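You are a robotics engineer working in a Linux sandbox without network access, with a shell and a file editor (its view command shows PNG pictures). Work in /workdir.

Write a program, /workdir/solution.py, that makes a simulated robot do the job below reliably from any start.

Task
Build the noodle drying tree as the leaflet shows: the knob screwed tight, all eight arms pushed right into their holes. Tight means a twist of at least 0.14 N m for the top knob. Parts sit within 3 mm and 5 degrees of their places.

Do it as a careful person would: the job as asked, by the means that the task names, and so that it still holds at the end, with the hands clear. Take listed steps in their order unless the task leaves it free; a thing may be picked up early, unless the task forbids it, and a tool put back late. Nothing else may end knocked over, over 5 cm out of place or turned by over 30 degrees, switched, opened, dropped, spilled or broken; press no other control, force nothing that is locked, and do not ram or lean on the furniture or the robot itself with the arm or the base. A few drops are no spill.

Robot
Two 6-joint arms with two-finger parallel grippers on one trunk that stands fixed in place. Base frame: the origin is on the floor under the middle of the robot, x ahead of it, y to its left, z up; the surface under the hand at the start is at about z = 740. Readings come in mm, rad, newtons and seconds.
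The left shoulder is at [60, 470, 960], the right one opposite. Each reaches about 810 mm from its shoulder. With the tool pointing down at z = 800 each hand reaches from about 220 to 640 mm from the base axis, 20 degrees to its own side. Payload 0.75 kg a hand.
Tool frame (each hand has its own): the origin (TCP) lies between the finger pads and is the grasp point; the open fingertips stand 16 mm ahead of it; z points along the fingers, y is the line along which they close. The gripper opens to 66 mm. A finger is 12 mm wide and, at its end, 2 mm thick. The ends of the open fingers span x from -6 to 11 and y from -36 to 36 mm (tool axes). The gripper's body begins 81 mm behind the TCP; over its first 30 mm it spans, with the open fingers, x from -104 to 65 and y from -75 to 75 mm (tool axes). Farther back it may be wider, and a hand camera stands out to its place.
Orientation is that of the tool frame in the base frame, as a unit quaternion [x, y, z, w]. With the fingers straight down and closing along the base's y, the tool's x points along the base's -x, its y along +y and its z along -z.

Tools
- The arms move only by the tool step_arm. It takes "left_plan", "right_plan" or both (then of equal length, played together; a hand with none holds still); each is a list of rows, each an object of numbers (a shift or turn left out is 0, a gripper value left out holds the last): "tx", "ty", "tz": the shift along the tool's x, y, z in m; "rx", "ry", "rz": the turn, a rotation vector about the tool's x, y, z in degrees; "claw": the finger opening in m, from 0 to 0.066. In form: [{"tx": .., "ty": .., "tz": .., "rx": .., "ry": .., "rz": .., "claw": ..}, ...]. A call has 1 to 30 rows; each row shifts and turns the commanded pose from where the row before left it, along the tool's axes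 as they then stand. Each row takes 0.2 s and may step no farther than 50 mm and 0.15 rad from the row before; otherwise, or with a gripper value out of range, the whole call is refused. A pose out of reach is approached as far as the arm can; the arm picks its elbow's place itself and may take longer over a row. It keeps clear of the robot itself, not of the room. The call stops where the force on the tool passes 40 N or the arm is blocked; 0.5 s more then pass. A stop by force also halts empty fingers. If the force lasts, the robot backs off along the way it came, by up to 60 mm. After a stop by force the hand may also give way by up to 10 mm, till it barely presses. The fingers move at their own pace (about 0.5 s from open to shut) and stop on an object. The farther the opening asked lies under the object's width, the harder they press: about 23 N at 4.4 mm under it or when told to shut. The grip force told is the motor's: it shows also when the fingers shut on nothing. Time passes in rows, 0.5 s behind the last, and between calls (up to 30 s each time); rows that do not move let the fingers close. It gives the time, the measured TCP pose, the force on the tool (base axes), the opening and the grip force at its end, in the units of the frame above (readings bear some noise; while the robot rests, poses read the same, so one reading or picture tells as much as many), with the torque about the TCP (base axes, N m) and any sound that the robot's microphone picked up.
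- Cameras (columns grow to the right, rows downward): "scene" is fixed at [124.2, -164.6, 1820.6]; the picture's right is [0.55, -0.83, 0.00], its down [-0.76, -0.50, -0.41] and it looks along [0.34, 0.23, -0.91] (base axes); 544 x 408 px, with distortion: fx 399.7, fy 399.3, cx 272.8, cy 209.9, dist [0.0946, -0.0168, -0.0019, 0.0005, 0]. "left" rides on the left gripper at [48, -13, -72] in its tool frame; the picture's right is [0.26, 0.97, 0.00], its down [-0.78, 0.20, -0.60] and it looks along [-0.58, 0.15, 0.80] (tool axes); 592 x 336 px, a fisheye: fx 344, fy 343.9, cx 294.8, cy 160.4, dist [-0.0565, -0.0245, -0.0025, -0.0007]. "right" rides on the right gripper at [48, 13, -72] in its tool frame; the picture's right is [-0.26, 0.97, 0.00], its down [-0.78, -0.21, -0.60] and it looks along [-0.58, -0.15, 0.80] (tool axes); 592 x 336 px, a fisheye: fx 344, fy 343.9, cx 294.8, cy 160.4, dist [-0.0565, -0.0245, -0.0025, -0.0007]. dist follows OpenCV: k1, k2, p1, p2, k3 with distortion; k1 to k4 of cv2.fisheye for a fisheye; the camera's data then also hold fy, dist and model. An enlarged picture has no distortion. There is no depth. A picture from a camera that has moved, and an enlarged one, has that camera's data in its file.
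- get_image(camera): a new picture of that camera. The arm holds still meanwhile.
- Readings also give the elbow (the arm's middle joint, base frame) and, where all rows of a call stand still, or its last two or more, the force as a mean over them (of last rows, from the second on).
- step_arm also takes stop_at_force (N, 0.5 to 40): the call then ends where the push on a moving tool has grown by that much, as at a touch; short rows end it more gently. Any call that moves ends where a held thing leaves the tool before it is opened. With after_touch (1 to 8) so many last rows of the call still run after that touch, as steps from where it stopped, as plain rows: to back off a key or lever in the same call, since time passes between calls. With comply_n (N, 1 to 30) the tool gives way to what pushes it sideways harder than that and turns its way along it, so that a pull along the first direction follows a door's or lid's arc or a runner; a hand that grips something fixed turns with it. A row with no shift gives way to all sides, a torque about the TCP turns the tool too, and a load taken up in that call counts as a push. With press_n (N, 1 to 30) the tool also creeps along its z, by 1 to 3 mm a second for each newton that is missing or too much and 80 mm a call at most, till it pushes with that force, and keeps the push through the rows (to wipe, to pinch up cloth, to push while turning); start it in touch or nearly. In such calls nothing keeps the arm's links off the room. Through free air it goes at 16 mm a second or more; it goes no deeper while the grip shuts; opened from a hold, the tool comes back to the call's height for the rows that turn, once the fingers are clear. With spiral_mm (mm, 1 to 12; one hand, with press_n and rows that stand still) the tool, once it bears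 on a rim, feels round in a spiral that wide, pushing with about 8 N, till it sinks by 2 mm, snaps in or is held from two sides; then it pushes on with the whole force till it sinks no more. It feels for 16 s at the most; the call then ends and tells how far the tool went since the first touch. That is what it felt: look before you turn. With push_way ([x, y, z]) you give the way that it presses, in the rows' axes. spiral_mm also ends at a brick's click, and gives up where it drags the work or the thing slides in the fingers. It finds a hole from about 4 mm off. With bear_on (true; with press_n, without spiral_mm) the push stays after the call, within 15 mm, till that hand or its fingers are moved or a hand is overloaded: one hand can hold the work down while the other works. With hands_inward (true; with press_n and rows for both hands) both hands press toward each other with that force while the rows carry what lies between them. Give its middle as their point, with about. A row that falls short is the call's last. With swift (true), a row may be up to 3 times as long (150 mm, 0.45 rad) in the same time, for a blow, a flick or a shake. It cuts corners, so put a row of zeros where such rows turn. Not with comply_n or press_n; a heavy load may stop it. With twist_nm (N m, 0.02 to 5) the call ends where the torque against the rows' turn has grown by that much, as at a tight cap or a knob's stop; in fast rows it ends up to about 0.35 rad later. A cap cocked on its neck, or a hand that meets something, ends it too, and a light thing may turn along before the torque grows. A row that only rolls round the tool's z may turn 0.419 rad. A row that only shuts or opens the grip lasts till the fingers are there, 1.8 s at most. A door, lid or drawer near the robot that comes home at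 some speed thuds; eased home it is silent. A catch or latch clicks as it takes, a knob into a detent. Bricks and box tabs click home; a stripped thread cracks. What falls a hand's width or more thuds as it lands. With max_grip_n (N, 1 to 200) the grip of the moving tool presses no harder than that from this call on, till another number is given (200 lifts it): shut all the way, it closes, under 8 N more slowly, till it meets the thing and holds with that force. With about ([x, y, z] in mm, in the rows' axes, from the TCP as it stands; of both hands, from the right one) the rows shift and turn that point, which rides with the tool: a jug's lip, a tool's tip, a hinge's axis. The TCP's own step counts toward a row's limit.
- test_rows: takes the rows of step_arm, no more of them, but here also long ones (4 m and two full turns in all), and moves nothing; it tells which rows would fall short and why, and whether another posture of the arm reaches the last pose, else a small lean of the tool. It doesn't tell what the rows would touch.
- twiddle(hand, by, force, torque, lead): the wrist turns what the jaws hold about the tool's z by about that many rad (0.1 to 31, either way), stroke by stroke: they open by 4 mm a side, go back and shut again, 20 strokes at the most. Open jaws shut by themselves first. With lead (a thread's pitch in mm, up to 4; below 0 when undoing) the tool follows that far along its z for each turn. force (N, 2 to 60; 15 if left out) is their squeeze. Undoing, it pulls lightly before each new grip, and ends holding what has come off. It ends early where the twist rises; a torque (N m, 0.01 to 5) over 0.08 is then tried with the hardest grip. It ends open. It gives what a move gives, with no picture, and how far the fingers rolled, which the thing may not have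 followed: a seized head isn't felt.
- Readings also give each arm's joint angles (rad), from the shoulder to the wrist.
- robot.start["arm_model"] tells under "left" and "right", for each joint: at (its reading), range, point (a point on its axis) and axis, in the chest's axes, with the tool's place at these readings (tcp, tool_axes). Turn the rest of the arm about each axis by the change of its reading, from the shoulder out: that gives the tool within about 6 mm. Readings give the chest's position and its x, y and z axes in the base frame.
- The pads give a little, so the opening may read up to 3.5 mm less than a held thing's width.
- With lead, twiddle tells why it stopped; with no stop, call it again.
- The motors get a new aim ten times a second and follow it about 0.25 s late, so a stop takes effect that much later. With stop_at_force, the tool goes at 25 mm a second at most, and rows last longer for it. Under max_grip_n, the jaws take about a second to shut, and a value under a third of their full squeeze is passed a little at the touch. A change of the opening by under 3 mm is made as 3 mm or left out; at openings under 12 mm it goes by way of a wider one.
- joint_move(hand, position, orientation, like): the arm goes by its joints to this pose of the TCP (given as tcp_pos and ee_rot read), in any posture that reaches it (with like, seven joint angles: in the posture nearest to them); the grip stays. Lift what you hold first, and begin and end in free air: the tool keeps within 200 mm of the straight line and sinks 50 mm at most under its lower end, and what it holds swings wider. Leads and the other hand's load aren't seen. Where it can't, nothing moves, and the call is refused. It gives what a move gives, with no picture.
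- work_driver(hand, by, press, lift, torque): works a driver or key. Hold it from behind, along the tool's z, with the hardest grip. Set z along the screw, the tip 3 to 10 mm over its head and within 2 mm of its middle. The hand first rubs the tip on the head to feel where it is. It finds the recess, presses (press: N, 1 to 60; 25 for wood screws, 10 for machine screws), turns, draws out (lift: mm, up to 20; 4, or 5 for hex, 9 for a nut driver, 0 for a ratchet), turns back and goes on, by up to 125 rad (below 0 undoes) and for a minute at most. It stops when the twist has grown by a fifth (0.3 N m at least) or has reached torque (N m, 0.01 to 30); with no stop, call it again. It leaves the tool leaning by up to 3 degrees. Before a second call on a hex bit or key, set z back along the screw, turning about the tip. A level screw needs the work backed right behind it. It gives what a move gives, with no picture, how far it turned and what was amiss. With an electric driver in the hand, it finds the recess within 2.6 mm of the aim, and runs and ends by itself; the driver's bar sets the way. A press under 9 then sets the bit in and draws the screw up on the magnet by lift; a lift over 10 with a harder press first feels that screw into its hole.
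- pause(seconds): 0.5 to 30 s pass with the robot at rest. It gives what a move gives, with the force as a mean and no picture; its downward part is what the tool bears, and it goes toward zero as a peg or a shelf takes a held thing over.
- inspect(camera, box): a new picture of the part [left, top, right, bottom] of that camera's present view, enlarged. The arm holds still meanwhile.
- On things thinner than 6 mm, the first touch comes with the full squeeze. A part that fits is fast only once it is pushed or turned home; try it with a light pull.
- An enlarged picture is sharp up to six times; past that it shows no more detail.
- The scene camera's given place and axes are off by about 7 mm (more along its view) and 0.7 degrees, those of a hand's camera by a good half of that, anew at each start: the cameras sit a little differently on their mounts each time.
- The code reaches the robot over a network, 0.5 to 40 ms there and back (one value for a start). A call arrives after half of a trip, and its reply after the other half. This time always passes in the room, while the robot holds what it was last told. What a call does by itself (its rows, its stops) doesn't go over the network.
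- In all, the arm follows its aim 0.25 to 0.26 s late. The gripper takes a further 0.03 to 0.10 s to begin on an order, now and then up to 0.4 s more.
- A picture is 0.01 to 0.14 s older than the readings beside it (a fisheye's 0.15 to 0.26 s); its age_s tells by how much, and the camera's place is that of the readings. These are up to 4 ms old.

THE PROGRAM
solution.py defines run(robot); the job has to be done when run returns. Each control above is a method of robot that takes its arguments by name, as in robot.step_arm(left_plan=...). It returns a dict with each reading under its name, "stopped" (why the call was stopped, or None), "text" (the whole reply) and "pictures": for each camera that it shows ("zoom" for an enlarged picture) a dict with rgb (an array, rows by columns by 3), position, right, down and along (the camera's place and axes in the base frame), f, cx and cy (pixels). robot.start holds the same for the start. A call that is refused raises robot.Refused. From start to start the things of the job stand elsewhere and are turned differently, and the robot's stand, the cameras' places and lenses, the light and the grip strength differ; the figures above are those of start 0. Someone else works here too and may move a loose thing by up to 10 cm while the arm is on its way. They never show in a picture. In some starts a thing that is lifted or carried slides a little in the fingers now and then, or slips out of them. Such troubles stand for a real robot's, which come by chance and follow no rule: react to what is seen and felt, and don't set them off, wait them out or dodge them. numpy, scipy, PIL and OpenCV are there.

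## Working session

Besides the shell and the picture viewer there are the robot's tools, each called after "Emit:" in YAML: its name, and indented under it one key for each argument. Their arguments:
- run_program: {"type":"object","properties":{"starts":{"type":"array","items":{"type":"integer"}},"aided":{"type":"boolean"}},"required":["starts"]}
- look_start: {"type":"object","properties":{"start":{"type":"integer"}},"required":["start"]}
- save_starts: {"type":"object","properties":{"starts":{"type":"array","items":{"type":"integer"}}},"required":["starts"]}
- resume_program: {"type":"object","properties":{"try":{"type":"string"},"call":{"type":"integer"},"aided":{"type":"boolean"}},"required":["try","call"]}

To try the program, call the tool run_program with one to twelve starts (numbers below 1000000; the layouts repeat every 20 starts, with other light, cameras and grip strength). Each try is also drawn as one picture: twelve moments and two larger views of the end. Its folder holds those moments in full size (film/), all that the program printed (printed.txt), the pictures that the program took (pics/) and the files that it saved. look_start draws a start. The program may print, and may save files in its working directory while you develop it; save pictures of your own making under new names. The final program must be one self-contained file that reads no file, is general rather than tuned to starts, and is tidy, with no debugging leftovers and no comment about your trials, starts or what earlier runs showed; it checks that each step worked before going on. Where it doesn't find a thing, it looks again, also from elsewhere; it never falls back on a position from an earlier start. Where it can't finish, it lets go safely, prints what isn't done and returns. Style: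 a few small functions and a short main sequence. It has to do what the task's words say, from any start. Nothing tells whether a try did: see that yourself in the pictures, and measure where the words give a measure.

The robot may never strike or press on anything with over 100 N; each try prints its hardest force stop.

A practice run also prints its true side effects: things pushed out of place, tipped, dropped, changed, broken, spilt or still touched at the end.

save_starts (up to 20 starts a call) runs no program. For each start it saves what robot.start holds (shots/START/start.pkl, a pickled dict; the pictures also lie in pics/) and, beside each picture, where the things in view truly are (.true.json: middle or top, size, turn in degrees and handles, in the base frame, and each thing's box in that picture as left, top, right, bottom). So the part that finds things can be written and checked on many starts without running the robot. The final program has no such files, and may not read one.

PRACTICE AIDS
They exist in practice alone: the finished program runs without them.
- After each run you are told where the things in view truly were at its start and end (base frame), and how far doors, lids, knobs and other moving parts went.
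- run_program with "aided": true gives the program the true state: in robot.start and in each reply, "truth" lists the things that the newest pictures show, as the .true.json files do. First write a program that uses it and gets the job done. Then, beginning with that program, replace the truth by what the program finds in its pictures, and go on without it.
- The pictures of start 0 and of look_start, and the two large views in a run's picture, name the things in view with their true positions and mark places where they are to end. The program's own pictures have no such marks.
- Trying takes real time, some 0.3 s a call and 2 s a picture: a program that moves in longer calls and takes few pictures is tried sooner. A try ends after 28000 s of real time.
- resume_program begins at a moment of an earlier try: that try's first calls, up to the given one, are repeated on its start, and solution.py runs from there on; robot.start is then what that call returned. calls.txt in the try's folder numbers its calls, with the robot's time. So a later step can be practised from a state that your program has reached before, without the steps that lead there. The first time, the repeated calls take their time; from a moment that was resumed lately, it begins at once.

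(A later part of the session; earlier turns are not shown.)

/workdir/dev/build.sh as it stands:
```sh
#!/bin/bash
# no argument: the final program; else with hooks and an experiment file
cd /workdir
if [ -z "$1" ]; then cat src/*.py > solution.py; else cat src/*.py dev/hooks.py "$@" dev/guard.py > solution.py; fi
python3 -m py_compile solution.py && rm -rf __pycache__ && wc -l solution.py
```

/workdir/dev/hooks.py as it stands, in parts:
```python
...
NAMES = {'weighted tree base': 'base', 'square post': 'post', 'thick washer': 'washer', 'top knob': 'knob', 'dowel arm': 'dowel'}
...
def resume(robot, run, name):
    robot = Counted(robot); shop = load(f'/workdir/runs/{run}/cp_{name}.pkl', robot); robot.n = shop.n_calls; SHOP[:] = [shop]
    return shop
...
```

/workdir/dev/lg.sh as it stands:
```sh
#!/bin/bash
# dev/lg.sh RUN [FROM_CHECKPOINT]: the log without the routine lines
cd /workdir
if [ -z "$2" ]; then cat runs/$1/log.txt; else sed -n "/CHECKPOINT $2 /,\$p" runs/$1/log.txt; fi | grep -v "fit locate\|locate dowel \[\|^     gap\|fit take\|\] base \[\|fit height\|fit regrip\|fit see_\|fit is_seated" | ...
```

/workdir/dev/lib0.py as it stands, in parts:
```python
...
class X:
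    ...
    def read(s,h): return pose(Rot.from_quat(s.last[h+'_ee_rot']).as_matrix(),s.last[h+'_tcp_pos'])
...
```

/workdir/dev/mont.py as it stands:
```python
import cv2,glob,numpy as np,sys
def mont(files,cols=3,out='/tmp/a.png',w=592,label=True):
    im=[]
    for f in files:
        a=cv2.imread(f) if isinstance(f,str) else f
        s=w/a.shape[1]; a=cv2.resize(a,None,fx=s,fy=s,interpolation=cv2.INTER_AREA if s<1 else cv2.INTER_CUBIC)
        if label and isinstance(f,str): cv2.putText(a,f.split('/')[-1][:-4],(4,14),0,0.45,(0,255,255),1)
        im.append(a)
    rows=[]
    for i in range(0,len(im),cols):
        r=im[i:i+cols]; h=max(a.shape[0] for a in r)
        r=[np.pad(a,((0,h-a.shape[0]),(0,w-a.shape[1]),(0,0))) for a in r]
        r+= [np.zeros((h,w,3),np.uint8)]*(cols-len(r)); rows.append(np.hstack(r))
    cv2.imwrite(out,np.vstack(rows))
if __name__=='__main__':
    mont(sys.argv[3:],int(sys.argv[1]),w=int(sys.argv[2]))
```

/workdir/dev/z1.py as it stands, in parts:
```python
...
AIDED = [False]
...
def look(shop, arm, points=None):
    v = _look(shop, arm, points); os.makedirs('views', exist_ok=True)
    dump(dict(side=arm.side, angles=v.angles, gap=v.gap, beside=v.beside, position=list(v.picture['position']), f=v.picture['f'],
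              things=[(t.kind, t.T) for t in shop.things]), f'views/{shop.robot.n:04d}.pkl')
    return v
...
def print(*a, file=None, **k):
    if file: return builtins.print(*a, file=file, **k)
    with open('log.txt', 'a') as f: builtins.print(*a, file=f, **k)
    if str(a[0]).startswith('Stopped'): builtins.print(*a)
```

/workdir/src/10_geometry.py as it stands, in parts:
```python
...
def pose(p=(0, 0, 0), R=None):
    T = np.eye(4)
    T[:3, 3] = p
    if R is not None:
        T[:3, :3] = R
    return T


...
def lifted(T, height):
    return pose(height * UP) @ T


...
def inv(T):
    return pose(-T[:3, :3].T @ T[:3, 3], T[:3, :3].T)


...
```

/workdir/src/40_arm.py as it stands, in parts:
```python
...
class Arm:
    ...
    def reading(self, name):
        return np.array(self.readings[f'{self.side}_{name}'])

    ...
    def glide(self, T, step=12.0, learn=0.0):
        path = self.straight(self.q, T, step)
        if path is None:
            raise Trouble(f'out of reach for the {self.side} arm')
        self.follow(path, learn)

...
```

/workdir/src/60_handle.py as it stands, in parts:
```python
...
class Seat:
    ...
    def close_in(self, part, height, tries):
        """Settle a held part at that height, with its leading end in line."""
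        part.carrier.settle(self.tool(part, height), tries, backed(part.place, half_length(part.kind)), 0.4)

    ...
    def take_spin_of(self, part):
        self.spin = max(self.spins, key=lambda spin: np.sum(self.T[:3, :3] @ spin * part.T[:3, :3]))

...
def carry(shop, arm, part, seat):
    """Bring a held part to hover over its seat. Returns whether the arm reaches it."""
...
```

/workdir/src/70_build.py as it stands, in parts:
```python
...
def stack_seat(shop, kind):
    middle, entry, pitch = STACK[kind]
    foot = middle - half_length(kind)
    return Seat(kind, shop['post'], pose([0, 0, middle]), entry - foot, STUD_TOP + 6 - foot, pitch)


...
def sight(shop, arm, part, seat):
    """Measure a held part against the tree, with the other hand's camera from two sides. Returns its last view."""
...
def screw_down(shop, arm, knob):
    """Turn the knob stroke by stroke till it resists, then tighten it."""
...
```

```bash
cd /workdir && cat dev/z1.py dev/hooks.py dev/guard.py dev/r1.py; cat dev/t8.py dev/variant.py dev/variants.py | head -120
```

```text
# ======== logging of a whole run
def _now(shop): return f'[{shop.robot.n} t{shop.left.readings["time_s"]:.0f} c{time.process_time():.0f}]'
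def _truth(shop, kinds, near=None):
    out = ''
    for t in shop.robot.last_truth or []:
        k = NAMES.get(t['name'], t['name'])
        if k in kinds and (near is None or k != 'dowel' or norm(np.array(t['centre']) - near) < 30):
            out += f" | TRUE {k} {t['centre']} y{t['yaw']} t{t['tilt']} {t['foot_top_z']}"
    return out
def _wrap(name, before=None, after=None):
    f = globals()[name]
    def g(*a, **k):
        if before: before(*a, **k)
        r = f(*a, **k)
        if after: after(r, *a, **k)
        return r
    globals()[name] = g
_wrap('take', lambda shop, arm, part, grip, op: print(_now(shop), f'take {part.kind} {arm.side} lean {np.degrees(np.arccos(-grip[2,2])):.0f} h {grip[2,3]:.0f} open {op:.0f} at {part.at}'),
      lambda r, shop, arm, part, grip, op: print(f'     gap {arm.gap} miss {gs(gap_to(part.place, inv(grip)))}'))
_wrap('locate', None, lambda r, shop, part: print(_now(shop), 'locate', part.kind, ps(r.T) if r else None, _truth(shop, [part.kind], part.at)))
_wrap('locate_base', None, lambda r, shop: print(_now(shop), 'base', ps(shop['base'].T), _truth(shop, ['base'])))
_wrap('work_spot', None, lambda r, shop: print('     spot', r[0], [t.kind for t in r[1]]))
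_wrap('sweep', lambda shop, c: print(_now(shop), 'sweep', c))
_wrap('put_down', lambda shop, arm, part, seats: print(_now(shop), 'put down', part.kind))
_wrap('screw_down', None, lambda r, shop, arm, knob: print('     screwed', arm.reading('moment'), arm.T[:3, 3]))
def _radii(shop, T=None):
    T = T or shop.robot._r.get_image(camera='scene').get('truth', []); g = {t['name']: np.array(t['centre']) for t in T}; out = []
    for t in T:
        c = np.array(t['centre']); hub = 'dark hub' if c[2] < 915 else 'red hub'
        if t['name'] == 'dowel arm' and 860 < c[2] < 975 and hub in g:
            d = c - g[hub]; out.append((hub[0], round(bearing(d) / DEG), round(float(norm(d[:2])) - 82, 1)))
    y = {t['name']: t['yaw'] for t in T}; b = y.get('weighted tree base', 0)
    return ' '.join(f'{h}{a}:{r}' for h, a, r in sorted(out)) + ' YAW ' + ' '.join(f'{n[:4]}:{(y[n] - b + 45) % 90 - 45:.0f}' for n in ('square post', 'dark hub', 'red hub', 'top knob') if n in y)
def _true_dowel(shop, part, seat):
    T = shop.robot.last_truth or []; hub = [t for t in T if t['name'] == seat.anchor.kind]
    ds = [t for t in T if t['name'] == 'dowel arm' and norm(np.array(t['centre']) - part.at) < 25]
    if not hub or not ds: return ''
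    d = np.array(ds[0]['centre']) - hub[0]['centre']
    return f"TRUE h {norm(d[:2]) - 82:.1f} dz {d[2]} hub {hub[0]['centre']} y{hub[0]['yaw']} dowel y{ds[0]['yaw']} t{ds[0]['tilt']}"
def _tilt(shop): return f'tilt {np.degrees(shop["post"].axis[:2])}'
def _fresh(shop):
    if AIDED[0]: shop.robot.last_truth = shop.robot._r.get_image(camera='scene').get('truth', [])
def _hs(r, shop, part, seat, view):
    if FRESH: _fresh(shop)
    print(_now(shop), f'  height {r:.1f} off {(inv(seat.T) @ part.T)[:2, 3]} {_tilt(shop)}', _true_dowel(shop, part, seat), _radii(shop, shop.robot.last_truth) if FRESH else '')
FRESH = False
_wrap('height_seen', None, _hs)
_pressing_pose = pressing_pose
def pressing_pose(shop, arm, *a):
    T, q = _pressing_pose(shop, arm, *a); arm.press_at = T
    print(_now(shop), f'  press {arm.side} lean {np.degrees(np.arccos(-T[2,2])):.0f} aside {np.degrees(wrap(bearing(T[:3,2]) - bearing(T[:3,3] - arm.shoulder))):.0f} strain {strain(q):.2f}')
    return T, q
_play = Arm.play
def play(arm, rows, **o):
    T = arm.T; _play(arm, rows, **o)
    if o.get('bear_on'): arm.pressed = arm.T; print(f'     pressed: before {gap_to(arm.press_at, T)[:3]} after {gap_to(arm.press_at, arm.T)[:3]} F {arm.reading("ft_force")}')
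Arm.play = play
_wrap('turn_to_stop', lambda arm, d: print('     turn to stop'))
_wrap('wiggle', lambda arm, part, seat, h: print(f'     wiggle from {seat.height(part):.1f}'))
_wrap('push_home', lambda shop, part, seat: print(_now(shop), f'push home from {seat.height(part):.1f}'))
_wrap('come_up', lambda shop, arm, part, grip, op: traceback.extract_stack()[-3].name != 'take' and print(_now(shop), f'  come up {part.kind} {arm.side} lean {np.degrees(np.arccos(-grip[2,2])):.0f} h {grip[2,3]:.0f}'))
_wrap('is_seated', None, lambda r, shop, part, seat: print(_now(shop), 'seated', part.kind, r, (inv(seat.T) @ part.T)[:3, 3],
      _true_dowel(shop, part, seat) + ' ALL ' + (_radii(shop) if AIDED[0] else '') if part.kind == 'dowel' else _truth(shop, [part.kind, 'post'], part.at)))
_measure = measure
def measure(shop, views, part, *a, **k):
    caller = traceback.extract_stack()[-2].name
    if caller == 'see_in_hub': dump((shop, views, part, shop.robot.last_truth), f'sea_{shop.robot.n}.pkl')
    return _measure(shop, views, part, *a, **k)
AIDED = [False]
_wrap('recover', lambda shop, *a: print('     at', '>'.join(f.name for f in traceback.extract_tb(sys.exc_info()[2])[1:] if f.name != 'g')))
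import sys
_refine = Workshop.refine
def refine(shop, views, loose, shaky=(), reach=6.0):
    before = {t: t.T for t in loose}
    r = _refine(shop, views, loose, shaky, reach)
    caller = [f.name for f in traceback.extract_stack() if f.name not in ('g', 'refine', 'agreement')]
    if caller[-2:] == ['measure'] * 2: caller.pop()
    if caller[-1] == 'measure' or caller[-2] in ('take', 'locate', 'locate_base', 'regrip') or caller[-1] in ('steadying', 'push_home'):
        if caller[-1] in ('steadying', 'push_home'): caller.append('')
        ts = list(loose); ts = [ts[0]] + ts[1:][-1:] if len(ts) < 3 or ts[-1].kind not in PLAY or isinstance(ts[-1].carrier, Arm) else [ts[0], ts[-1]]
        print('       fit', caller[-2], ' | '.join(f'{t.kind} {r[t]:.2f} d {gs(gap_to(before[t], t.T))}' for t in ts))
        dbg(shop, views, list(loose), '_' + caller[-2])
    return r
Workshop.refine = refine
_persist = persist
RESUME = None
def persist(shop, step, *seat, **k):
    shop.step_no = getattr(shop, 'step_no', 0) + 1
    if shop.step_no <= getattr(shop, 'skip', 0): return True
    def counted(shop, *seat):
        shop.sub_no = getattr(shop, 'sub_no', 0) + 1
        shop.step_no -= 1; shop.n_calls = shop.robot.n; dump(shop, f'cp_c{shop.robot.n}.pkl'); shop.step_no += 1
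        return step(shop, *seat)
    r = _persist(shop, counted, *seat, **k)
    if step is survey: print('survey', [(t.kind, t.at.round().tolist()) for t in shop.things if t.kind != 'dowel'], 'edge', shop.table_edge)
    checkpoint(shop, shop.step_no)
    if shop.step_no >= STOP_AFTER: raise Hopeless('enough')
    return r
STOP_AFTER = 99
_Workshop_init = Workshop.__init__
def _init(self, robot):
    if RESUME:
        old = resume(robot, *RESUME); self.__dict__ = old.__dict__; self.skip, self.step_no = old.step_no, 0
        for t in self.things: t.attempts = getattr(t, 'attempts', 0); t.taken_from = getattr(t, 'taken_from', None)
    else: _Workshop_init(self, Counted(robot))
    SHOP[:] = [self]; AIDED[0] = 'truth' in robot.start or bool(RESUME)
Workshop.__init__ = _init
_spot = spot
def spot(shop, views, kind, poses, least):
    if traceback.extract_stack()[-2].name == 'locate':
        poses = list(poses); dump((shop, views, kind, poses), f'loc_{shop.robot.n}.pkl')
    return _spot(shop, views, kind, poses, least)
_follow = Arm.follow
def follow(arm, path, learn=0.0):
    q0 = arm.q
    try: _follow(arm, path, learn)
    finally:
        names = [f.name for f in traceback.extract_stack() if f.name not in ('g', 'follow')]
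        g = gap_to(arm.forward(path[-1]), arm.T)
        with open('leads.pkl', 'ab') as f: pickle.dump(dict(n=arm.robot.n, side=arm.side, names=names[-3:], q0=q0 - arm.offset, path=np.array(path) - arm.offset, command=arm.command, q=arm.q - arm.offset, learn=learn, load=SHOP[0].load(arm) is not None), f)
        with open('moves.txt', 'a') as f:
            print(arm.robot.n, arm.side[0], '>'.join(names[-3:]), f'len {norm(gap_to(arm.forward(q0), arm.forward(path[-1]))[:3]):.1f} miss {g[:3].round(1)} {norm(g[3:]) / DEG:.1f} dq {((arm.q - path[-1]) / DEG).round(2)} F {arm.reading("ft_force")} gap {arm.gap}', file=f)
Arm.follow = follow
_set_gap = Arm.set_gap
def set_gap(arm, gap, **o):
    T = arm.T; _set_gap(arm, gap, **o)
    with open('moves.txt', 'a') as f: print(arm.robot.n, arm.side[0], f'set_gap {gap:.0f} -> {arm.gap} moved {gap_to(T, arm.T)[:3].round(1)} F {arm.reading("ft_force")}', file=f)
Arm.set_gap = set_gap
_roll = Arm.roll
def roll(arm, to, step=0.4, **o):
    T = arm.T; r = _roll(arm, to, step, **o)
    with open('moves.txt', 'a') as f: print(arm.robot.n, arm.side[0], f'roll {to:.2f} -> {arm.q[5]:.2f} {r} moved {gap_to(T, arm.T)[:3].round(1)} F {arm.reading("ft_force")} M {arm.reading("moment")}', file=f)
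    return r
Arm.roll = roll
_look = Workshop.look
def look(shop, arm, points=None):
    v = _look(shop, arm, points); os.makedirs('views', exist_ok=True)
    dump(dict(side=arm.side, angles=v.angles, gap=v.gap, beside=v.beside, position=list(v.picture['position']), f=v.picture['f'],
              things=[(t.kind, t.T) for t in shop.things]), f'views/{shop.robot.n:04d}.pkl')
    return v
Workshop.look = look
import builtins
def print(*a, file=None, **k):
    if file: return builtins.print(*a, file=file, **k)
    with open('log.txt', 'a') as f: builtins.print(*a, file=f, **k)
    if str(a[0]).startswith('Stopped'): builtins.print(*a)

# ======== development hooks (never part of the final program)
import pickle, time, os, traceback
np.set_printoptions(precision=2, suppress=True, linewidth=170)
NAMES = {'weighted tree base': 'base', 'square post': 'post', 'thick washer': 'washer', 'top knob': 'knob', 'dowel arm': 'dowel'}
class Counted:
    def __init__(self, robot, n=0):
        self._r, self.n, self.start, self.Refused, self.last_truth = robot, n, robot.start, robot.Refused, robot.start.get('truth')
    def __getattr__(self, name):
        f = getattr(self._r, name)
        def g(**kw):
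            self.n += 1
            r = f(**kw)
            if r.get('truth'): self.last_truth = r['truth']
            return r
        return g
SHOP = []
View.__getstate__ = lambda v: {k: x for k, x in v.__dict__.items() if k not in ('lab', 'clear')}
class _P(pickle.Pickler):
    def persistent_id(self, o):
        if isinstance(o, Counted): return 'robot'
        if isinstance(o, type) and o.__name__ in globals() and globals()[o.__name__] is o and o.__name__ in ('Workshop','Arm','Thing','View','Lens','Shape','Solid','Job','Seat'): return 'cls:' + o.__name__
        for k, v in SHAPES.items():
            if o is v: return 'shape:' + k
        if o is FOREARM_SHAPE: return 'g:FOREARM_SHAPE'
        for k in (1,-1):
            if o is FINGERS[k]: return 'e:FINGERS[%d]'%k
        for k in PALM:
            if o is PALM[k]: return 'e:PALM[%r]'%k
class _U(pickle.Unpickler):
    def persistent_load(self, pid):
        if pid == 'robot': return self.robot
        a, b = pid.split(':')
        return SHAPES[b] if a == 'shape' else eval(b) if a=='e' else globals()[b]
def dump(obj, name):
    with open(name, 'wb') as f: _P(f).dump(obj)
def load(name, robot=None):
    with open(name, 'rb') as f:
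        u = _U(f); u.robot = robot; return u.load()
def checkpoint(shop, name):
    shop.n_calls = shop.robot.n
    dump(shop, f'cp_{name}.pkl'); print(f'CHECKPOINT {name} at call {shop.robot.n} t={shop.left.readings["time_s"]:.0f} cpu={time.process_time():.0f}')
def resume(robot, run, name):
    robot = Counted(robot); shop = load(f'/workdir/runs/{run}/cp_{name}.pkl', robot); robot.n = shop.n_calls; SHOP[:] = [shop]
    return shop
def true_things(truth):
    out = []
    for t in truth:
        n = NAMES.get(t['name'], t['name']); a = np.radians(t['yaw']); c = np.array(t['centre'], float)
        if n not in SHAPES: continue
        if n == 'dowel': c[2] = 762.5; out.append(Thing(n, pose(c, yawed(a) @ turn([0, np.pi / 2, 0]))))
        elif n == 'post':
            out.append(Thing(n, pose(c, yawed(a + np.pi / 2) @ turn([0, np.pi / 2, 0]))))
            out.append(Thing('parts board', pose(c + yawed(a + np.pi / 2) @ [-3, -115, -21], yawed(a + np.pi / 2))))
        else:
            if n == 'washer': c[2] = t['foot_top_z'][0] + 4.5
            out.append(Thing(n, pose(c, yawed(a))))
    D = np.array([t.at for t in out if t.kind == 'dowel'])
    if len(D) > 1:
        d = D[D[:, 1].argmax()] - D[D[:, 1].argmin()]
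        out.append(Thing('dowel board', pose([*D.mean(0)[:2], 744], yawed(bearing(d) - np.pi / 2))))
    return out
def show_truth(shop, *kinds, look=True):
    T = shop.robot.get_image(camera='scene').get('truth', []) if look else shop.robot.last_truth or []
    for t in T:
        if NAMES.get(t['name'], t['name']) in kinds: print('   TRUTH', t['name'], t['centre'], 'yaw', t['yaw'], 'tilt', t['tilt'], t['foot_top_z'])
def draw(view, things, scale=1, color=(0, 255, 0)):
    im = cv2.resize(view.picture['rgb'][:, :, ::-1].copy(), None, fx=scale, fy=scale, interpolation=cv2.INTER_CUBIC)
    items = [(t.shape, inv(view.T) @ t.T) if isinstance(t, Thing) else t for t in things]
    for s, M in items:
        for u in (view.outline(s, M, [i for i in items if i[0] is not s or i[1] is not M], 6.0 / scale)[1] + 0.5) * scale - 0.5:
            cv2.circle(im, tuple((u * 16).round().astype(int)), 10, color, -1, cv2.LINE_AA, 4)
    return im
def dbg(shop, views, things, tag=''):
    os.makedirs('dbg', exist_ok=True)
    for k, v in enumerate(views): cv2.imwrite(f'dbg/{shop.robot.n:04d}_{k}{tag}.jpg', draw(v, things), [1, 90])
def ps(T): return f'{T[:3,3]} z{T[:3,2]} yaw {np.degrees(bearing(T[:3,0])):.1f}'
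def gs(g): return f'{g[:3]} {np.degrees(g[3:])}'
_run = run
def run(robot):
    try: _run(robot)
    except Exception:
        if SHOP: checkpoint(SHOP[0], 'crash')
        raise
# helpers for looking at a finished run
exec(open('/workdir/dev/lib.py').read())
from PIL import Image
def cp(run, name):
    shop = load(f'/workdir/runs/{run}/cp_{name}.pkl'); SHOP[:] = [shop]; return shop
def pictures(run):
    calls = [int(l.split()[0]) for l in open(f'/workdir/runs/{run}/calls.txt') if l.split()[-1] in ('inspect', 'get_image')]
    files = sorted((f for f in glob.glob(f'/workdir/runs/{run}/pics/*.json') if 'true' not in f and not os.path.basename(f).startswith('000')), key=lambda f: int(os.path.basename(f).split('_')[0]))
    return dict(zip(calls[-len(files):], files))
def view(run, n, shop):
    f = pictures(run)[n]; pic = json.load(open(f)); pic['rgb'] = np.array(Image.open(f[:-4] + 'png').convert('RGB')); v = View(pic)
    meta = f'/workdir/runs/{run}/views/{n:04d}.pkl'
    if os.path.exists(meta):
        m = load(meta); v.arm = getattr(shop, m['side']); v.angles, v.gap, v.beside = m['angles'], m['gap'], m['beside']; v.then = m['things']
    else:
        L = []
        with open(f'/workdir/runs/{run}/leads.pkl', 'rb') as fh:
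            try:
                while True: L.append(pickle.load(fh))
            except EOFError: pass
        last = [l for l in L if l['n'] < n][-1]; a = v.arm = getattr(shop, last['side'])
        v.angles = min(a.postures(a.mount @ pose(-a.shoulder) @ v.told @ inv(a.told_camera)), key=lambda q: norm(q - last['q'])); v.gap = 25; v.beside = []
    v.poses = {t: t.T @ inv(t.place) for t in shop.things}
    return placed(v)
def pmap(f, items):
    import multiprocessing as mp
    cv2.setNumThreads(1)
    with mp.Pool(2) as p:
        for r in p.imap(f, items): print(r, flush=True)
def up(im, k=1): return cv2.resize(np.ascontiguousarray(im.transpose(1,0,2)[::-1,::-1]),None,fx=k,fy=k,interpolation=cv2.INTER_CUBIC)
def planim(P): return up((cv2.cvtColor(P.colours/LAB_WEIGHTS,cv2.COLOR_Lab2BGR)*255).astype(np.uint8))
def grey(m): return up(np.repeat(np.uint8(np.clip(m,0,1)*255)[...,None],3,2))
_PICS = {}
def view2(run, n, shop):
    """The view taken at my call count n, matched by its camera data."""
    if run not in _PICS: _PICS[run] = [(f, json.load(open(f))) for f in sorted(glob.glob(f'/workdir/runs/{run}/pics/*.json')) if 'true' not in f]
    m = load(f'/workdir/runs/{run}/views/{n:04d}.pkl')
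    hits = [(f, p) for f, p in _PICS[run] if 'position' in p and norm(np.subtract(p['position'], m['position'])) < 0.02 and abs(p['f'] - m['f']) < 0.02]
    hits.sort(key=lambda h: int(os.path.basename(h[0]).split('_')[0]))
    earlier = sum(1 for k in range(n - 40, n) if os.path.exists(g := f'/workdir/runs/{run}/views/{k:04d}.pkl') and (o := load(g))['position'] == m['position'] and o['f'] == m['f'])
    f, pic = hits[min(earlier, len(hits) - 1)]; pic = dict(pic); pic['rgb'] = np.array(Image.open(f[:-4] + 'png').convert('RGB')); v = View(pic)
    v.arm = getattr(shop, m['side']); v.angles, v.gap, v.beside, v.then = m['angles'], m['gap'], m['beside'], m['things']
    v.poses = {t: t.T @ inv(t.place) for t in shop.things}
    return placed(v)
def as_then(shop, v):
    """Put the things where they were believed to be when the view was taken."""
    for t, (k, T) in zip(shop.things, v.then):
        assert t.kind == k
    order = sorted(zip(shop.things, v.then), key=lambda p: sum(p[0].rides_on(o) for o in shop.things))
    for t, (k, T) in order:
        if isinstance(t.carrier, Arm): t.carrier = None
        t.T = T

def restore_leads(shop, run, upto):
    L = []
    with open(f'/workdir/runs/{run}/leads.pkl', 'rb') as fh:
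        try:
            while True: L.append(pickle.load(fh))
        except EOFError: pass
    for arm in shop.left, shop.right:
        mine = [l for l in L if l['side'] == arm.side and l['n'] <= upto]
        k = max(i for i, l in enumerate(mine) if l['names'][-1] == 'travel')
        arm.extra_lead = np.zeros((2, 6))
        for l in mine[k:]:
            path = l['path']; moving = np.abs(path - l['q0']).max(0) > LEAST_MOVE
            ways = moving * np.sign(path[-1] - (path[-2] if len(path) > 1 else l['q0']))
            arm.extra_lead += l['learn'] * np.array([ways < 0, ways > 0]) * np.clip(path[-1] - l['q'], -0.01, 0.01)
        arm.command = mine[-1]['command']
def run(robot):
    shop = resume(robot, '065_start34', 'c1355'); AIDED[0] = True
    shop.left.readings.update({k: v for k, v in robot.start.items() if k.startswith(('left_', 'right_', 'time'))})
    shop.robot.n = 1401
    restore_leads(shop, '065_start34', 1401)
    seats = dowel_seats(shop, 'red hub')
    dowel = min(shop.all('dowel'), key=lambda d: norm(d.at - shop.right.T[:3, 3]))
    seat = min(seats, key=lambda s: norm(s.T[:3, 3] - dowel.at)); seat.take_spin_of(dowel)
    env = dict(globals(), shop=shop, seats=seats, dowel=dowel, seat=seat, L=shop.left, R=shop.right)
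    exec(open('/workdir/dev/variant.py').read(), env)
k = 0
while True:
    try: os.mkdir(f'/tmp/var/{k}'); break
    except FileExistsError: k += 1
print('VARIANT', k)
T0 = L.T
out = seat.T[:3, 2]; side = np.cross(UP, out)
class Flap(Exception): pass
def state(tag):
    T = shop.robot._r.get_image(camera='scene').get('truth', []); g = {t['name']: t for t in T}; hub = g['red hub']
    ds = sorted((round(bearing(d) / DEG), round(float(norm(d[:2]) - 82), 1), int(d[2])) for t in T if t['name'] == 'dowel arm' and t['centre'][2] > 915 for d in [np.array(t['centre']) - hub['centre']])
    print(f'  {tag:8s} L {gap_to(T0, L.T)[:3]} h {[d[1] for d in ds]} dz {[d[2] for d in ds]} hub {hub["centre"][:2]} y{hub["yaw"]} t{hub["tilt"]}', *(f'{n[:5]} y{g[n]["yaw"]}' for n in ('dark hub', 'top knob', 'square post') if n in g))
    if len(ds) < 4 or np.mean([d[1] for d in ds]) > 3: raise Flap
def lift(shift=None):
    L.swing(L.q)
    if shift is not None: L.glide(pose([*shift, -1.5]) @ L.T, 1)
    L.glide(lifted(L.T, 12), 3); time.sleep(1.5); state('lifted')
def press(n=5):
    T = lifted(T0, -0.5)
    L.settle(lifted(T, 2), 2)
    _play(L, [{}] * 8, press_n=n, push_way=(-L.T[2, :3]).tolist(), bear_on=True); state('pressed')
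def cycles():
    lift()
    for shift in None, (0, 3), (-3, 0), (3, 0), (0, -3):
        press(); lift(shift)
def twisted(mm):
    R.glide(pose(mm * side) @ R.T, 1.5); state('twisted')
    let_go(R, dowel); state('let go')
L.press_at = T0
try: exec(open('/workdir/dev/variants.py').read().split('#---')[k])
except Flap: print('FLAP')
twisted(6.5); cycles()
#---
twisted(11); cycles()
#---
twisted(-15); cycles()
#---
twisted(8); cycles()
#---
twisted(-17); cycles()
#---
twisted(3); cycles()
```

```bash
cd /workdir && grep -n "CHECKPOINT" runs/096_start51/log.txt | head -20; W=220 dev/lg.sh 096_start51 | sed -n '/knob/,$p' | tail -60; sed -n 545,580p runs/096_start51/calls.txt | cut -c1-200
```

```text
3:CHECKPOINT 1 at call 105 t=176 cpu=30
13:CHECKPOINT 2 at call 161 t=298 cpu=33
23:CHECKPOINT 3 at call 193 t=352 cpu=34
31:CHECKPOINT 4 at call 261 t=478 cpu=38
39:CHECKPOINT 5 at call 331 t=606 cpu=44
47:CHECKPOINT 6 at call 395 t=722 cpu=48
55:CHECKPOINT 7 at call 455 t=832 cpu=53
63:CHECKPOINT 8 at call 515 t=934 cpu=58
[528 t955 c62] locate knob [367.88 183.63 763.07] z[ 0. -0.  1.] yaw -0.0  | TRUE knob [367.0, 182.0, 762.0] y47.0 t0 [748.0, 777.0]
[528 t955 c62] take knob left lean 0 h 10 open 46 at [367.88 183.63 763.07]
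       fit sight base 0.46 d [-0.72 -0.9   0.13] [ 0.   0.  -0.7] | knob 0.41 d [-0.41  0.24 -0.38] [ 0. -0. -0.]
Trying again: the knob is no longer between the fingers.
     at counted>mount>seat_part>screw_down>regrip
Trying again: the knob or the tree is not seen where it should be.
     at counted>mount>is_seated>see_on_post>measure>measure
[592 t1069 c67] sweep [339.67  32.47 740.  ]
[616 t1098 c72] sweep [332.   0. 740.]
[640 t1133 c78] sweep [332. 320. 740.]
[662 t1165 c83] sweep [ 332. -320.  740.]
[686 t1201 c88] sweep [552. 320. 740.]
[712 t1242 c92] sweep [512.   0. 740.]
Stopped: found no knob on the table. Not done: knob, arm, arm, arm, arm, arm, arm, arm, arm, last check of the arms.
545 989.0 s step_arm
546 990.1 s joint_move
547 996.6 s step_arm
548 997.8 s step_arm
549 998.8 s pause
550 998.8 s inspect
551 1000.3 s joint_move
552 1006.9 s step_arm
553 1007.6 s step_arm
554 1008.6 s pause
555 1008.6 s inspect
556 1009.7 s pause
557 1009.7 s get_image
558 1011.9 s step_arm
559 1013.2 s step_arm
560 1014.8 s step_arm
561 1016.3 s step_arm
562 1017.9 s step_arm
563 1019.4 s step_arm
564 1020.2 s joint_move
565 1026.7 s step_arm
566 1027.9 s step_arm
567 1028.6 s step_arm
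568 1031.7 s step_arm
569 1032.9 s step_arm
570 1036.2 s step_arm
571 1037.2 s pause
572 1037.2 s get_image
573 1038.9 s step_arm
574 1039.6 s step_arm
575 1040.9 s step_arm
576 1041.7 s step_arm
577 1042.8 s step_arm
578 1044.5 s step_arm
579 1046.4 s joint_move
580 1053.1 s step_arm
```

```bash
cd /workdir && awk '$1>=556 && $1<=580' runs/096_start51/moves.txt | cut -c1-220; for r in 096_start40 096_start45 096_start47 096_start53; do echo $r; grep -n "roll" runs/$r/moves.txt | head -3 | cut -c1-200; n=$(grep "roll" runs/$r/moves.txt | head -1 | cut -d' ' -f1); awk -v n=$n '$1>=n-10 && $1<n' runs/$r/moves.txt | cut -c1-200; done
```

```text
558 l enter>close_in>settle len 4.7 miss [0.3 0.  1.4] 0.2 dq [-0.01 -0.08 -0.13 -0.03  0.05  0.07] F [-6.4 10.  -7. ] gap 27.7
559 l seat_part>enter>glide len 1.4 miss [ 0.3 -0.6  0.6] 0.1 dq [-0.02  0.19 -0.45  0.08  0.22 -0.  ] F [-7.  10.8 -3.5] gap 27.7
560 l enter>close_in>settle len 3.1 miss [ 0.6 -1.4  1.8] 0.4 dq [-0.03  0.09 -0.5   0.13  0.01 -0.01] F [ 6.9 -9.3  5.9] gap 27.7
561 l enter>close_in>settle len 2.4 miss [-1.1  0.8 -3.2] 0.5 dq [ 0.02 -0.01  0.64  0.08 -0.19  0.01] F [  8.9 -11.2   4.4] gap 27.7
562 l enter>close_in>settle len 3.5 miss [-0.8  0.3  1.3] 0.2 dq [-0.01  0.   -0.25  0.19  0.39  0.02] F [-4.8  4.9 -4.3] gap 27.7
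563 l enter>close_in>settle len 8.2 miss [ 1.  -1.7  4.1] 0.8 dq [-0.02 -0.09 -0.62  0.07 -0.06 -0.04] F [  8.4 -13.8  10.5] gap 27.7
566 r seat_part>park>travel len 577.3 miss [ 0.9  0.7 -0.5] 0.2 dq [-0.25  0.17 -0.06 -0.    0.06 -0.19] F [ 1.   1.  -1.3] gap 65.9
568 l roll -2.60 -> -2.60 None moved [ 0.2 -0.4  0. ] F [ 11.2 -17.   11.4] M [ 0.31  0.16 -0.01]
569 l set_gap 46 -> 45.8 moved [-0.3  0.3 -0.6] F [  7.6 -11.5   4.9]
570 l roll 2.60 -> 2.58 None moved [-0.5 -0.3  0.7] F [-7.5 10.9 -6.6] M [-0.18 -0.25  0.01]
573 l screw_down>regrip>settle len 8.8 miss [-0.2 -0.  -0.3] 0.2 dq [-0.05  0.02  0.03  0.19  0.01 -0.01] F [-11.   18.6  -7.2] gap 45.8
575 l set_gap 0 -> 0.0 moved [ 0.  -0.3 -3.2] F [ 10.4 -13.5   5.1]
577 l set_gap 42 -> 41.4 moved [ 0.   0.  -0.3] F [ 1.9 -4.1 -1.2]
578 l recover>let_go>glide len 24.0 miss [-0.6 -0.2 -1.8] 0.2 dq [ 0.03 -0.31  0.9   0.1  -0.73  0.05] F [-12.4  18.7  -7.4] gap 41.4
096_start40
285:594 l roll -2.60 -> -2.55 None moved [-0.3 -0.1  0.1] F [-4.3  3.7 -2.8] M [-0.17  0.13  0.06]
287:596 l roll 2.60 -> 2.62 None moved [ 0.5 -0.3  0.1] F [-4.1  3.5 -3.4] M [-0.1  -0.07  0.02]
293:606 l roll -2.60 -> -2.56 None moved [-0.5 -0.1  1.3] F [ 2.  -2.2  0.2] M [-0.06 -0.01  0.04]
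584 l enter>close_in>settle len 4.1 miss [ 0.2 -1.1  1. ] 0.5 dq [ 0.    0.13 -0.43  0.18  0.1  -0.38] F [ 10.4 -10.9   7.3] gap 28.6
585 l enter>close_in>settle len 1.1 miss [0.2 0.  0.7] 0.1 dq [ 0.01  0.05 -0.22 -0.08  0.16 -0.06] F [-7.1  8.3 -6.5] gap 28.6
586 l seat_part>enter>glide len 1.7 miss [ 0.4 -0.1 -0.2] 0.1 dq [ 0.    0.05 -0.05 -0.07 -0.06 -0.1 ] F [ 11.6 -11.    6.9] gap 28.6
587 l enter>close_in>settle len 2.3 miss [ 0.7 -0.4 -0.9] 0.2 dq [-0.04 -0.06  0.28  0.03 -0.46 -0.1 ] F [ 10.9 -10.8   6.2] gap 28.6
588 l enter>close_in>settle len 0.8 miss [ 0.6 -0.4  0.1] 0.2 dq [ 0.01  0.04 -0.08 -0.09 -0.12  0.05] F [ 1.2 -1.9 -0.9] gap 28.6
589 l enter>close_in>settle len 6.1 miss [0.2 0.1 3.1] 0.2 dq [ 0.01 -0.01 -0.58 -0.08  0.47  0.03] F [ 11.2 -10.8   9.7] gap 28.6
592 r seat_part>park>travel len 639.6 miss [ 2.1 -1.8 -0.3] 0.3 dq [-0.09  0.64 -0.39  0.13 -0.15  0.18] F [ 6.2 -6.2  2.3] gap 65.9
096_start45
296:622 r roll -2.60 -> -2.54 None moved [-0.3  1.4  2.1] F [4.9 6.2 2.4] M [-0.07  0.22  0.06]
298:624 r roll 2.60 -> 2.65 None moved [ 0.5 -1.1 -2.9] F [13.3 14.8  6.6] M [-0.25  0.25  0.01]
303:633 r roll -2.60 -> -2.53 None moved [-0.8  1.4 -0.1] F [5.4 7.8 3.6] M [-0.14  0.28  0.04]
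613 l sight>watch>travel len 178.7 miss [ 1.7 -1.5  3.2] 0.3 dq [-0.18  0.1  -0.66  0.21  0.2  -0.32] F [ 0.4 -4.8  3.2] gap 65.8
620 l seat_part>park>travel len 616.4 miss [ 1.3 -0.1 -2.7] 0.4 dq [ 0.11  0.49  0.14  0.11 -0.3  -0.09] F [ 3.9  1.8 -0.7] gap 65.8
096_start47
286:610 r roll -2.60 -> -2.60 None moved [ 0.1  1.  -0.4] F [ 9.2 12.9  5.7] M [-0.19  0.31  0.01]
288:612 r roll 2.60 -> 2.58 None moved [ 0.3 -0.3 -0.4] F [10.4 14.7  6. ] M [-0.24  0.27 -0.03]
293:621 r roll -2.60 -> -2.60 None moved [ 0.1 -0.2  0.2] F [2.8 3.5 1.2] M [-0.32  0.16  0.03]
601 l sight>watch>travel len 175.2 miss [-0.2 -0.7  3.1] 0.4 dq [ 0.04 -0.11 -0.38  0.09  0.24  0.19] F [ 0.6 -5.   3.3] gap 65.8
608 l seat_part>park>travel len 606.9 miss [ 0.7  0.8 -0.5] 0.2 dq [-0.1   0.26 -0.1   0.07 -0.1  -0.31] F [ 4.1  1.1 -1.3] gap 65.8
096_start53
261:558 l roll -2.60 -> -2.63 None moved [ 0.2 -0.3  0.2] F [-6.6  9.9 -7.6] M [-0.28 -0.07  0.04]
263:560 l roll 2.60 -> 2.55 None moved [-1.   0.6 -0.5] F [-3.2  5.8 -3.9] M [-0.08 -0.13  0.01]
269:570 l roll -2.60 -> -2.63 None moved [-0.5 -0.3  0.6] F [ 2.6 -4.6  0.2] M [0.03 0.09 0.07]
550 l enter>close_in>settle len 5.7 miss [ 0.4 -1.3  2.3] 0.5 dq [ 0.05 -0.03 -0.39 -0.01 -0.06 -0.15] F [ 7.4 -9.   4.2] gap 28.6
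551 l enter>close_in>settle len 2.7 miss [ 0.3 -0.4  0.7] 0.2 dq [-0.   -0.03 -0.1   0.   -0.07 -0.02] F [  7.8 -12.2   5.5] gap 28.6
552 l seat_part>enter>glide len 0.9 miss [-0.2  0.  -1.5] 0.3 dq [-0.01  0.27 -0.17  0.07  0.24 -0.03] F [-14.4  21.4  -8.8] gap 28.6
553 l enter>close_in>settle len 7.8 miss [ 0.2 -0.1  3.4] 0.6 dq [ 0.   -0.45  0.13 -0.05 -0.27  0.01] F [ 13.3 -17.6  13.8] gap 28.3
556 r seat_part>park>travel len 591.1 miss [ 0.3 -0.6 -1.5] 0.3 dq [-0.03  0.28  0.07  0.11 -0.16  0.07] F [ 3.2 -1.7 -2.9] gap 66.0
```

```bash
cd /workdir && ls runs/096_start51/cp_c5*; for r in runs/0[6-9]*_start*; do [ -f $r/moves.txt ] || continue; n=$(grep -m1 " roll " $r/moves.txt | cut -d' ' -f1); [ -z "$n" ] && continue; echo -n "$(basename $r) "; awk -v n=$n '$1>=n-7 && $1<n' $r/moves.txt | grep "enter>close_in" | tail -2 | sed 's/.*len/len/; s/dq.*F/F/' | tr '\n' ' '; echo; done | cut -c1-200
```

```text
runs/096_start51/cp_c510.pkl
runs/096_start51/cp_c515.pkl
runs/096_start51/cp_c541.pkl
runs/096_start51/cp_c584.pkl
runs/096_start51/cp_c592.pkl
065_start21 len 7.7 miss [-0.  -0.5 -1.1] 0.2 F [  7.1 -10.    5. ] gap 27.8 len 8.0 miss [ 1.  -0.   3.2] 0.5 F [ 10.6 -11.9   9.9] gap 27.8 
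065_start24 len 2.2 miss [ 0.4 -0.3 -0.6] 0.1 F [ 7.3 -9.5  4. ] gap 28.5 len 6.4 miss [ 0.9 -1.2  3.5] 0.5 F [ 3.7 -5.5  4.7] gap 28.5 
065_start27 
065_start32 len 1.1 miss [-0.4 -0.  -0. ] 0.1 F [-4.2  6.2 -6.2] gap 28.3 len 7.9 miss [ 1.1 -0.7  3. ] 0.6 F [ 14.9 -20.   13.4] gap 28.1 
065_start33 len 1.8 miss [-0.5  0.   0.9] 0.2 F [  7.9 -11.    5.9] gap 28.6 len 7.8 miss [ 0.  -0.2  3.2] 0.5 F [ 12.1 -17.6  13.7] gap 28.1 
065_start34 len 6.4 miss [ 0.2 -0.6  0.6] 0.4 F [  9.5 -12.1   5.7] gap 27.9 len 7.7 miss [ 1.  -0.9  3.1] 0.8 F [ 2.9 -3.4  2.8] gap 27.9 
065_start35 len 2.2 miss [-0.1 -0.7  0.5] 0.3 F [ 5.8 -9.   5.7] gap 28.7 len 7.5 miss [ 0.6 -0.8  3. ] 0.7 F [  9.6 -15.5  13.3] gap 28.7 
065_start36 
065_start37 len 4.1 miss [ 0.5 -0.2  0.1] 0.3 F [-1.6  2.2 -2.9] gap 28.6 len 7.1 miss [-0.1  0.7  3.2] 0.3 F [-7.8 10.5 -5.3] gap 28.2 
065_start38 len 2.5 miss [ 0.4 -0.2  0.7] 0.2 F [ 5.1 -5.9  3.2] gap 27.6 len 7.7 miss [0.1 0.  2.4] 0.5 F [ 4.1 -6.1  4.7] gap 27.6 
065_start39 
065_start43 len 1.8 miss [ 0.1 -0.6  1.4] 0.2 F [ 4.2 -7.6  2.2] gap 27.8 len 8.3 miss [ 0.1 -1.4  3.4] 0.5 F [  8.4 -10.6   8.9] gap 27.8 
096_start40 len 0.8 miss [ 0.6 -0.4  0.1] 0.2 F [ 1.2 -1.9 -0.9] gap 28.6 len 6.1 miss [0.2 0.1 3.1] 0.2 F [ 11.2 -10.8   9.7] gap 28.6 
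096_start42 len 3.2 miss [-0.  -0.1 -1. ] 0.2 F [ -7.8 -11.   -8.2] gap 28.7 len 8.3 miss [0.7 0.4 2.2] 0.3 F [11.1 17.2 11.4] gap 28.7 
096_start45 
096_start46 len 2.1 miss [ 0.3 -0.6 -1.2] 0.1 F [-1.5  2.4 -3.6] gap 27.7 len 8.7 miss [ 0.5 -0.2  3.1] 0.2 F [ 11.3 -11.5  10.1] gap 27.7 
096_start47 
096_start48 
096_start49 len 1.7 miss [-0.4 -0.1 -0.2] 0.1 F [  7.9 -15.2   6.7] gap 28.4 len 6.7 miss [ 0.7 -1.2  3.7] 0.6 F [ 12.8 -19.8  12.9] gap 27.7 
096_start50 len 2.0 miss [-0.6  0.4  1.6] 0.2 F [ 5.7 -8.9  4.8] gap 27.7 len 8.5 miss [ 0.8 -0.7  3.2] 0.4 F [  7.8 -11.1   9.5] gap 27.7 
096_start51 len 3.5 miss [-0.8  0.3  1.3] 0.2 F [-4.8  4.9 -4.3] gap 27.7 len 8.2 miss [ 1.  -1.7  4.1] 0.8 F [  8.4 -13.8  10.5] gap 27.7 
096_start52 len 0.9 miss [0.  0.6 0.4] 0.4 F [-2.6  3.  -3.1] gap 27.8 len 8.6 miss [ 1.2 -0.9  3. ] 0.6 F [ 13.5 -18.5  12.3] gap 27.8 
096_start53 len 2.7 miss [ 0.3 -0.4  0.7] 0.2 F [  7.8 -12.2   5.5] gap 28.6 len 7.8 miss [ 0.2 -0.1  3.4] 0.6 F [ 13.3 -17.6  13.8] gap 28.3 
096_start54 len 3.8 miss [-0.1  0.6  1.8] 0.1 F [-9.2 10.5 -8.4] gap 27.8 len 8.7 miss [ 1.  -0.4  2.9] 0.5 F [ 4.6 -4.   3. ] gap 27.8 
```

```bash
cd /workdir && cat > dev/t9.py <<'EOF'
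def run(robot):
    shop = resume(robot, '096_start51', 'c541'); AIDED[0] = True
    shop.left.readings.update({k: v for k, v in robot.start.items() if k.startswith(('left_', 'right_', 'time'))})
    exec(open('/workdir/dev/variant.py').read(), dict(globals(), shop=shop, L=shop.left, R=shop.right))
EOF
cp dev/variant.py dev/variant_flap.py; cp dev/variants.py dev/variants_flap.py
cat > dev/variant.py <<'EOF'
k = 0
while True:
    try: os.mkdir(f'/tmp/var/{k}'); break
    except FileExistsError: k += 1
print('VARIANT', k)
seat, knob = stack_seat(shop, 'knob'), shop['knob']; arm = knob.carrier
def state(tag):
    T = shop.robot._r.get_image(camera='scene').get('truth', []); g = {NAMES.get(t['name'], t['name']): t for t in T}
    print(f'  {tag:8s} off {(inv(seat.T) @ knob.T)[:3, 3] - [0, 0, seat.entry]} F {arm.reading("ft_force")}', *(f'{n} {g[n]["centre"]} {g[n]["foot_top_z"]} t{g[n]["tilt"]}' for n in ('knob', 'post', 'washer') if n in g))
    return g
carry(shop, arm, knob, seat); seat.take_spin_of(knob)
view = sight(shop, arm, knob, seat)
place = seat.place
def attempt(off, deep=3.5):
    seat.place = place @ pose([*off, 0])
    seat.close_in(knob, seat.entry + 6, 1)
    seat.close_in(knob, seat.entry + 3.5, 8)
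    seat.place, p = place, seat.place; state('over'); seat.place = p
    seat.close_in(knob, seat.entry - deep, 1)
    seat.place = place
    g = state('pushed'); shop.look(view.arm, view.points)
    arm.glide(lifted(arm.T, 9), 2)
    h = state('lifted'); shop.look(view.arm, view.points)
    return h['washer']['centre'][2] > g['washer']['centre'][2] + 2
exec(open('/workdir/dev/variants.py').read().split('#---')[k])
EOF
cat > dev/variants.py <<'EOF'
for o in 3.5, 2.7, 2, 1.4, 0.7, 0, 0:
    print('offset', o)
    if attempt((o, 0)): break
seat.close_in(knob, seat.entry - 3.5, 1); state('down')
screw_down(shop, arm, knob); state('tight')
EOF
rm -rf /tmp/var; mkdir /tmp/var; echo "" > /tmp/res.py; dev/build.sh dev/z1.py dev/t9.py; sed -n 538,544p runs/096_start51/calls.txt
```

```text
2287 solution.py
538 976.5 s step_arm
539 978.0 s step_arm
540 979.1 s step_arm
541 981.3 s step_arm
542 982.1 s joint_move
543 986.5 s step_arm
544 988.2 s step_arm
```

Emit:
resume_program:
  try: "096_start51"
  call: 541
  aided: true

```text
start 51: the program ran to its end; ended at 1193 s after 134 calls; force stops 0; side effects: hw tree knob is still touched; picture: runs/097_start51/film.png
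truly, at the start (base frame, mm): weighted tree base middle [458.0, 3.0, 756.0], turned 98.0 degrees; square post middle [363.0, 413.0, 765.0], turned -83.0 degrees; long sleeve middle [470.0, 351.0, 798.0], turned -82.0 degrees; dark hub middle [286.0, 291.0, 760.0], turned 13.0 degrees; short sleeve middle [621.0, 192.0, 760.0], turned -71.0 degrees; red hub middle [279.0, 163.0, 760.0], turned 96.0 degrees; thick washer middle [420.0, 300.0, 752.0], turned -5.0 degrees; dowel arm middle [378.0, -121.0, 762.0], turned 0.0 degrees; dowel arm middle [378.0, -156.0, 762.0], turned 0.0 degrees; dowel arm middle [379.0, -191.0, 762.0], turned 0.0 degrees; dowel arm middle [379.0, -226.0, 762.0], turned 0.0 degrees; dowel arm middle [379.0, -261.0, 762.0], turned 0.0 degrees; dowel arm middle [379.0, -296.0, 762.0], turned 0.0 degrees; dowel arm middle [379.0, -331.0, 762.0], turned 0.0 degrees; dowel arm middle [380.0, -366.0, 762.0], turned 0.0 degrees; top knob middle [367.0, 182.0, 762.0], turned 47.0 degrees
truly, at the end (base frame, mm): weighted tree base middle [339.0, 31.0, 756.0], turned 102.0 degrees; square post middle [338.0, 32.0, 863.0], turned -171.0 degrees; long sleeve middle [338.0, 31.0, 822.0], turned 152.0 degrees; dark hub middle [338.0, 32.0, 884.0], turned 101.0 degrees; short sleeve middle [337.0, 32.0, 916.0], turned 143.0 degrees; red hub middle [337.0, 32.0, 948.0], turned -169.0 degrees; thick washer middle [337.0, 32.0, 965.0], turned -129.0 degrees; dowel arm middle [378.0, -121.0, 762.0], turned 0.0 degrees; dowel arm middle [378.0, -156.0, 762.0], turned 0.0 degrees; dowel arm middle [379.0, -191.0, 762.0], turned 0.0 degrees; dowel arm middle [379.0, -226.0, 762.0], turned 0.0 degrees; dowel arm middle [379.0, -261.0, 762.0], turned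 0.0 degrees; dowel arm middle [379.0, -296.0, 762.0], turned 0.0 degrees; dowel arm middle [379.0, -331.0, 762.0], turned 0.0 degrees; dowel arm middle [380.0, -366.0, 762.0], turned 0.0 degrees; top knob middle [337.0, 32.0, 985.0], turned 34.0 degrees
```

```bash
cd /workdir; cat runs/097_start51/log.txt | grep -v "fit regrip" | cut -c1-260
```

```text
VARIANT 0
       fit sight base 0.42 d [-0.11 -0.43 -0.65] [ 0.  -0.  -0.8] | knob 0.46 d [-0.65  1.06  0.33] [ 0. -0. -0.]
offset 3.5
  over     off [ 4.28 -0.17  2.21] F [  7.6 -12.6   5.2] knob [340.0, 26.0, 992.0] [978.0, 1007.0] t0 post [339.0, 31.0, 863.0] [748.0, 977.0] t0 washer [339.0, 30.0, 965.0] [960.0, 969.0] t0
  pushed   off [3.86 0.47 1.4 ] F [ 1.9 -3.7  3.7] knob [341.0, 26.0, 992.0] [977.0, 1006.0] t0 post [339.0, 31.0, 862.0] [748.0, 977.0] t0 washer [340.0, 30.0, 965.0] [960.0, 969.0] t0
  lifted   off [2.48 0.51 8.72] F [-11.8  18.1  -7.3] knob [341.0, 27.0, 999.0] [984.0, 1013.0] t0 post [339.0, 31.0, 863.0] [748.0, 977.0] t0 washer [339.0, 30.0, 965.0] [960.0, 969.0] t0
offset 2.7
  over     off [ 2.28 -0.39  3.01] F [  7.4 -12.4   5.5] knob [339.0, 28.0, 993.0] [979.0, 1008.0] t1 post [339.0, 31.0, 863.0] [748.0, 977.0] t0 washer [339.0, 30.0, 965.0] [960.0, 969.0] t0
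  pushed   off [ 3.66 -0.04  0.01] F [ 11.6 -16.3  12. ] knob [340.0, 27.0, 990.0] [975.0, 1005.0] t1 post [339.0, 29.0, 862.0] [748.0, 977.0] t1 washer [339.0, 27.0, 965.0] [960.0, 970.0] t1
  lifted   off [ 3.   -0.56  6.71] F [-11.6  18.6  -7.9] knob [339.0, 27.0, 997.0] [982.0, 1012.0] t1 post [339.0, 30.0, 869.0] [755.0, 984.0] t1 washer [339.0, 28.0, 971.0] [966.0, 976.0] t1
  down     off [-1.61 -1.49 -0.06] F [ 11.9 -19.6   7.5] knob [337.0, 32.0, 990.0] [975.0, 1005.0] t0 post [338.0, 32.0, 862.0] [748.0, 977.0] t0 washer [337.0, 31.0, 965.0] [960.0, 969.0] t1
     screwed [0.13 0.1  0.26] [338.07  33.1  992.2 ]
  tight    off [-2.63 -1.69 -6.38] F [ 3.5 -5.9  3.1] knob [337.0, 32.0, 985.0] [970.0, 999.0] t0 post [338.0, 32.0, 863.0] [749.0, 978.0] t0 washer [337.0, 32.0, 965.0] [960.0, 970.0] t0
```

```bash
cd /workdir && ls runs/097_start51/views runs/097_start51/pics | head -70; python3 dev/mont.py 2 700 $(ls runs/097_start51/pics/*zoom*.png | sed -n 3,6p)
```

```text
runs/097_start51/pics:
604_zoom.json
604_zoom.png
608_zoom.json
608_zoom.png
610_left.json
610_left.png
616_scene.json
616_scene.png
618_scene.json
618_scene.png
620_zoom.json
620_zoom.png
622_scene.json
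622_scene.png
624_zoom.json
624_zoom.png
627_scene.json
627_scene.png
629_scene.json
629_scene.png
631_zoom.json
631_zoom.png
633_scene.json
633_scene.png
635_zoom.json
635_zoom.png
637_scene.json
637_scene.png
643_left.json
643_left.png
654_left.json
654_left.png
664_left.json
664_left.png
678_left.json
678_left.png
688_left.json
688_left.png
698_left.json
698_left.png
708_left.json
708_left.png
731_scene.json
731_scene.png

runs/097_start51/views:
0550.pkl
0554.pkl
0556.pkl
0564.pkl
0567.pkl
0572.pkl
0575.pkl
0582.pkl
0593.pkl
0603.pkl
0616.pkl
0626.pkl
0636.pkl
0645.pkl
```

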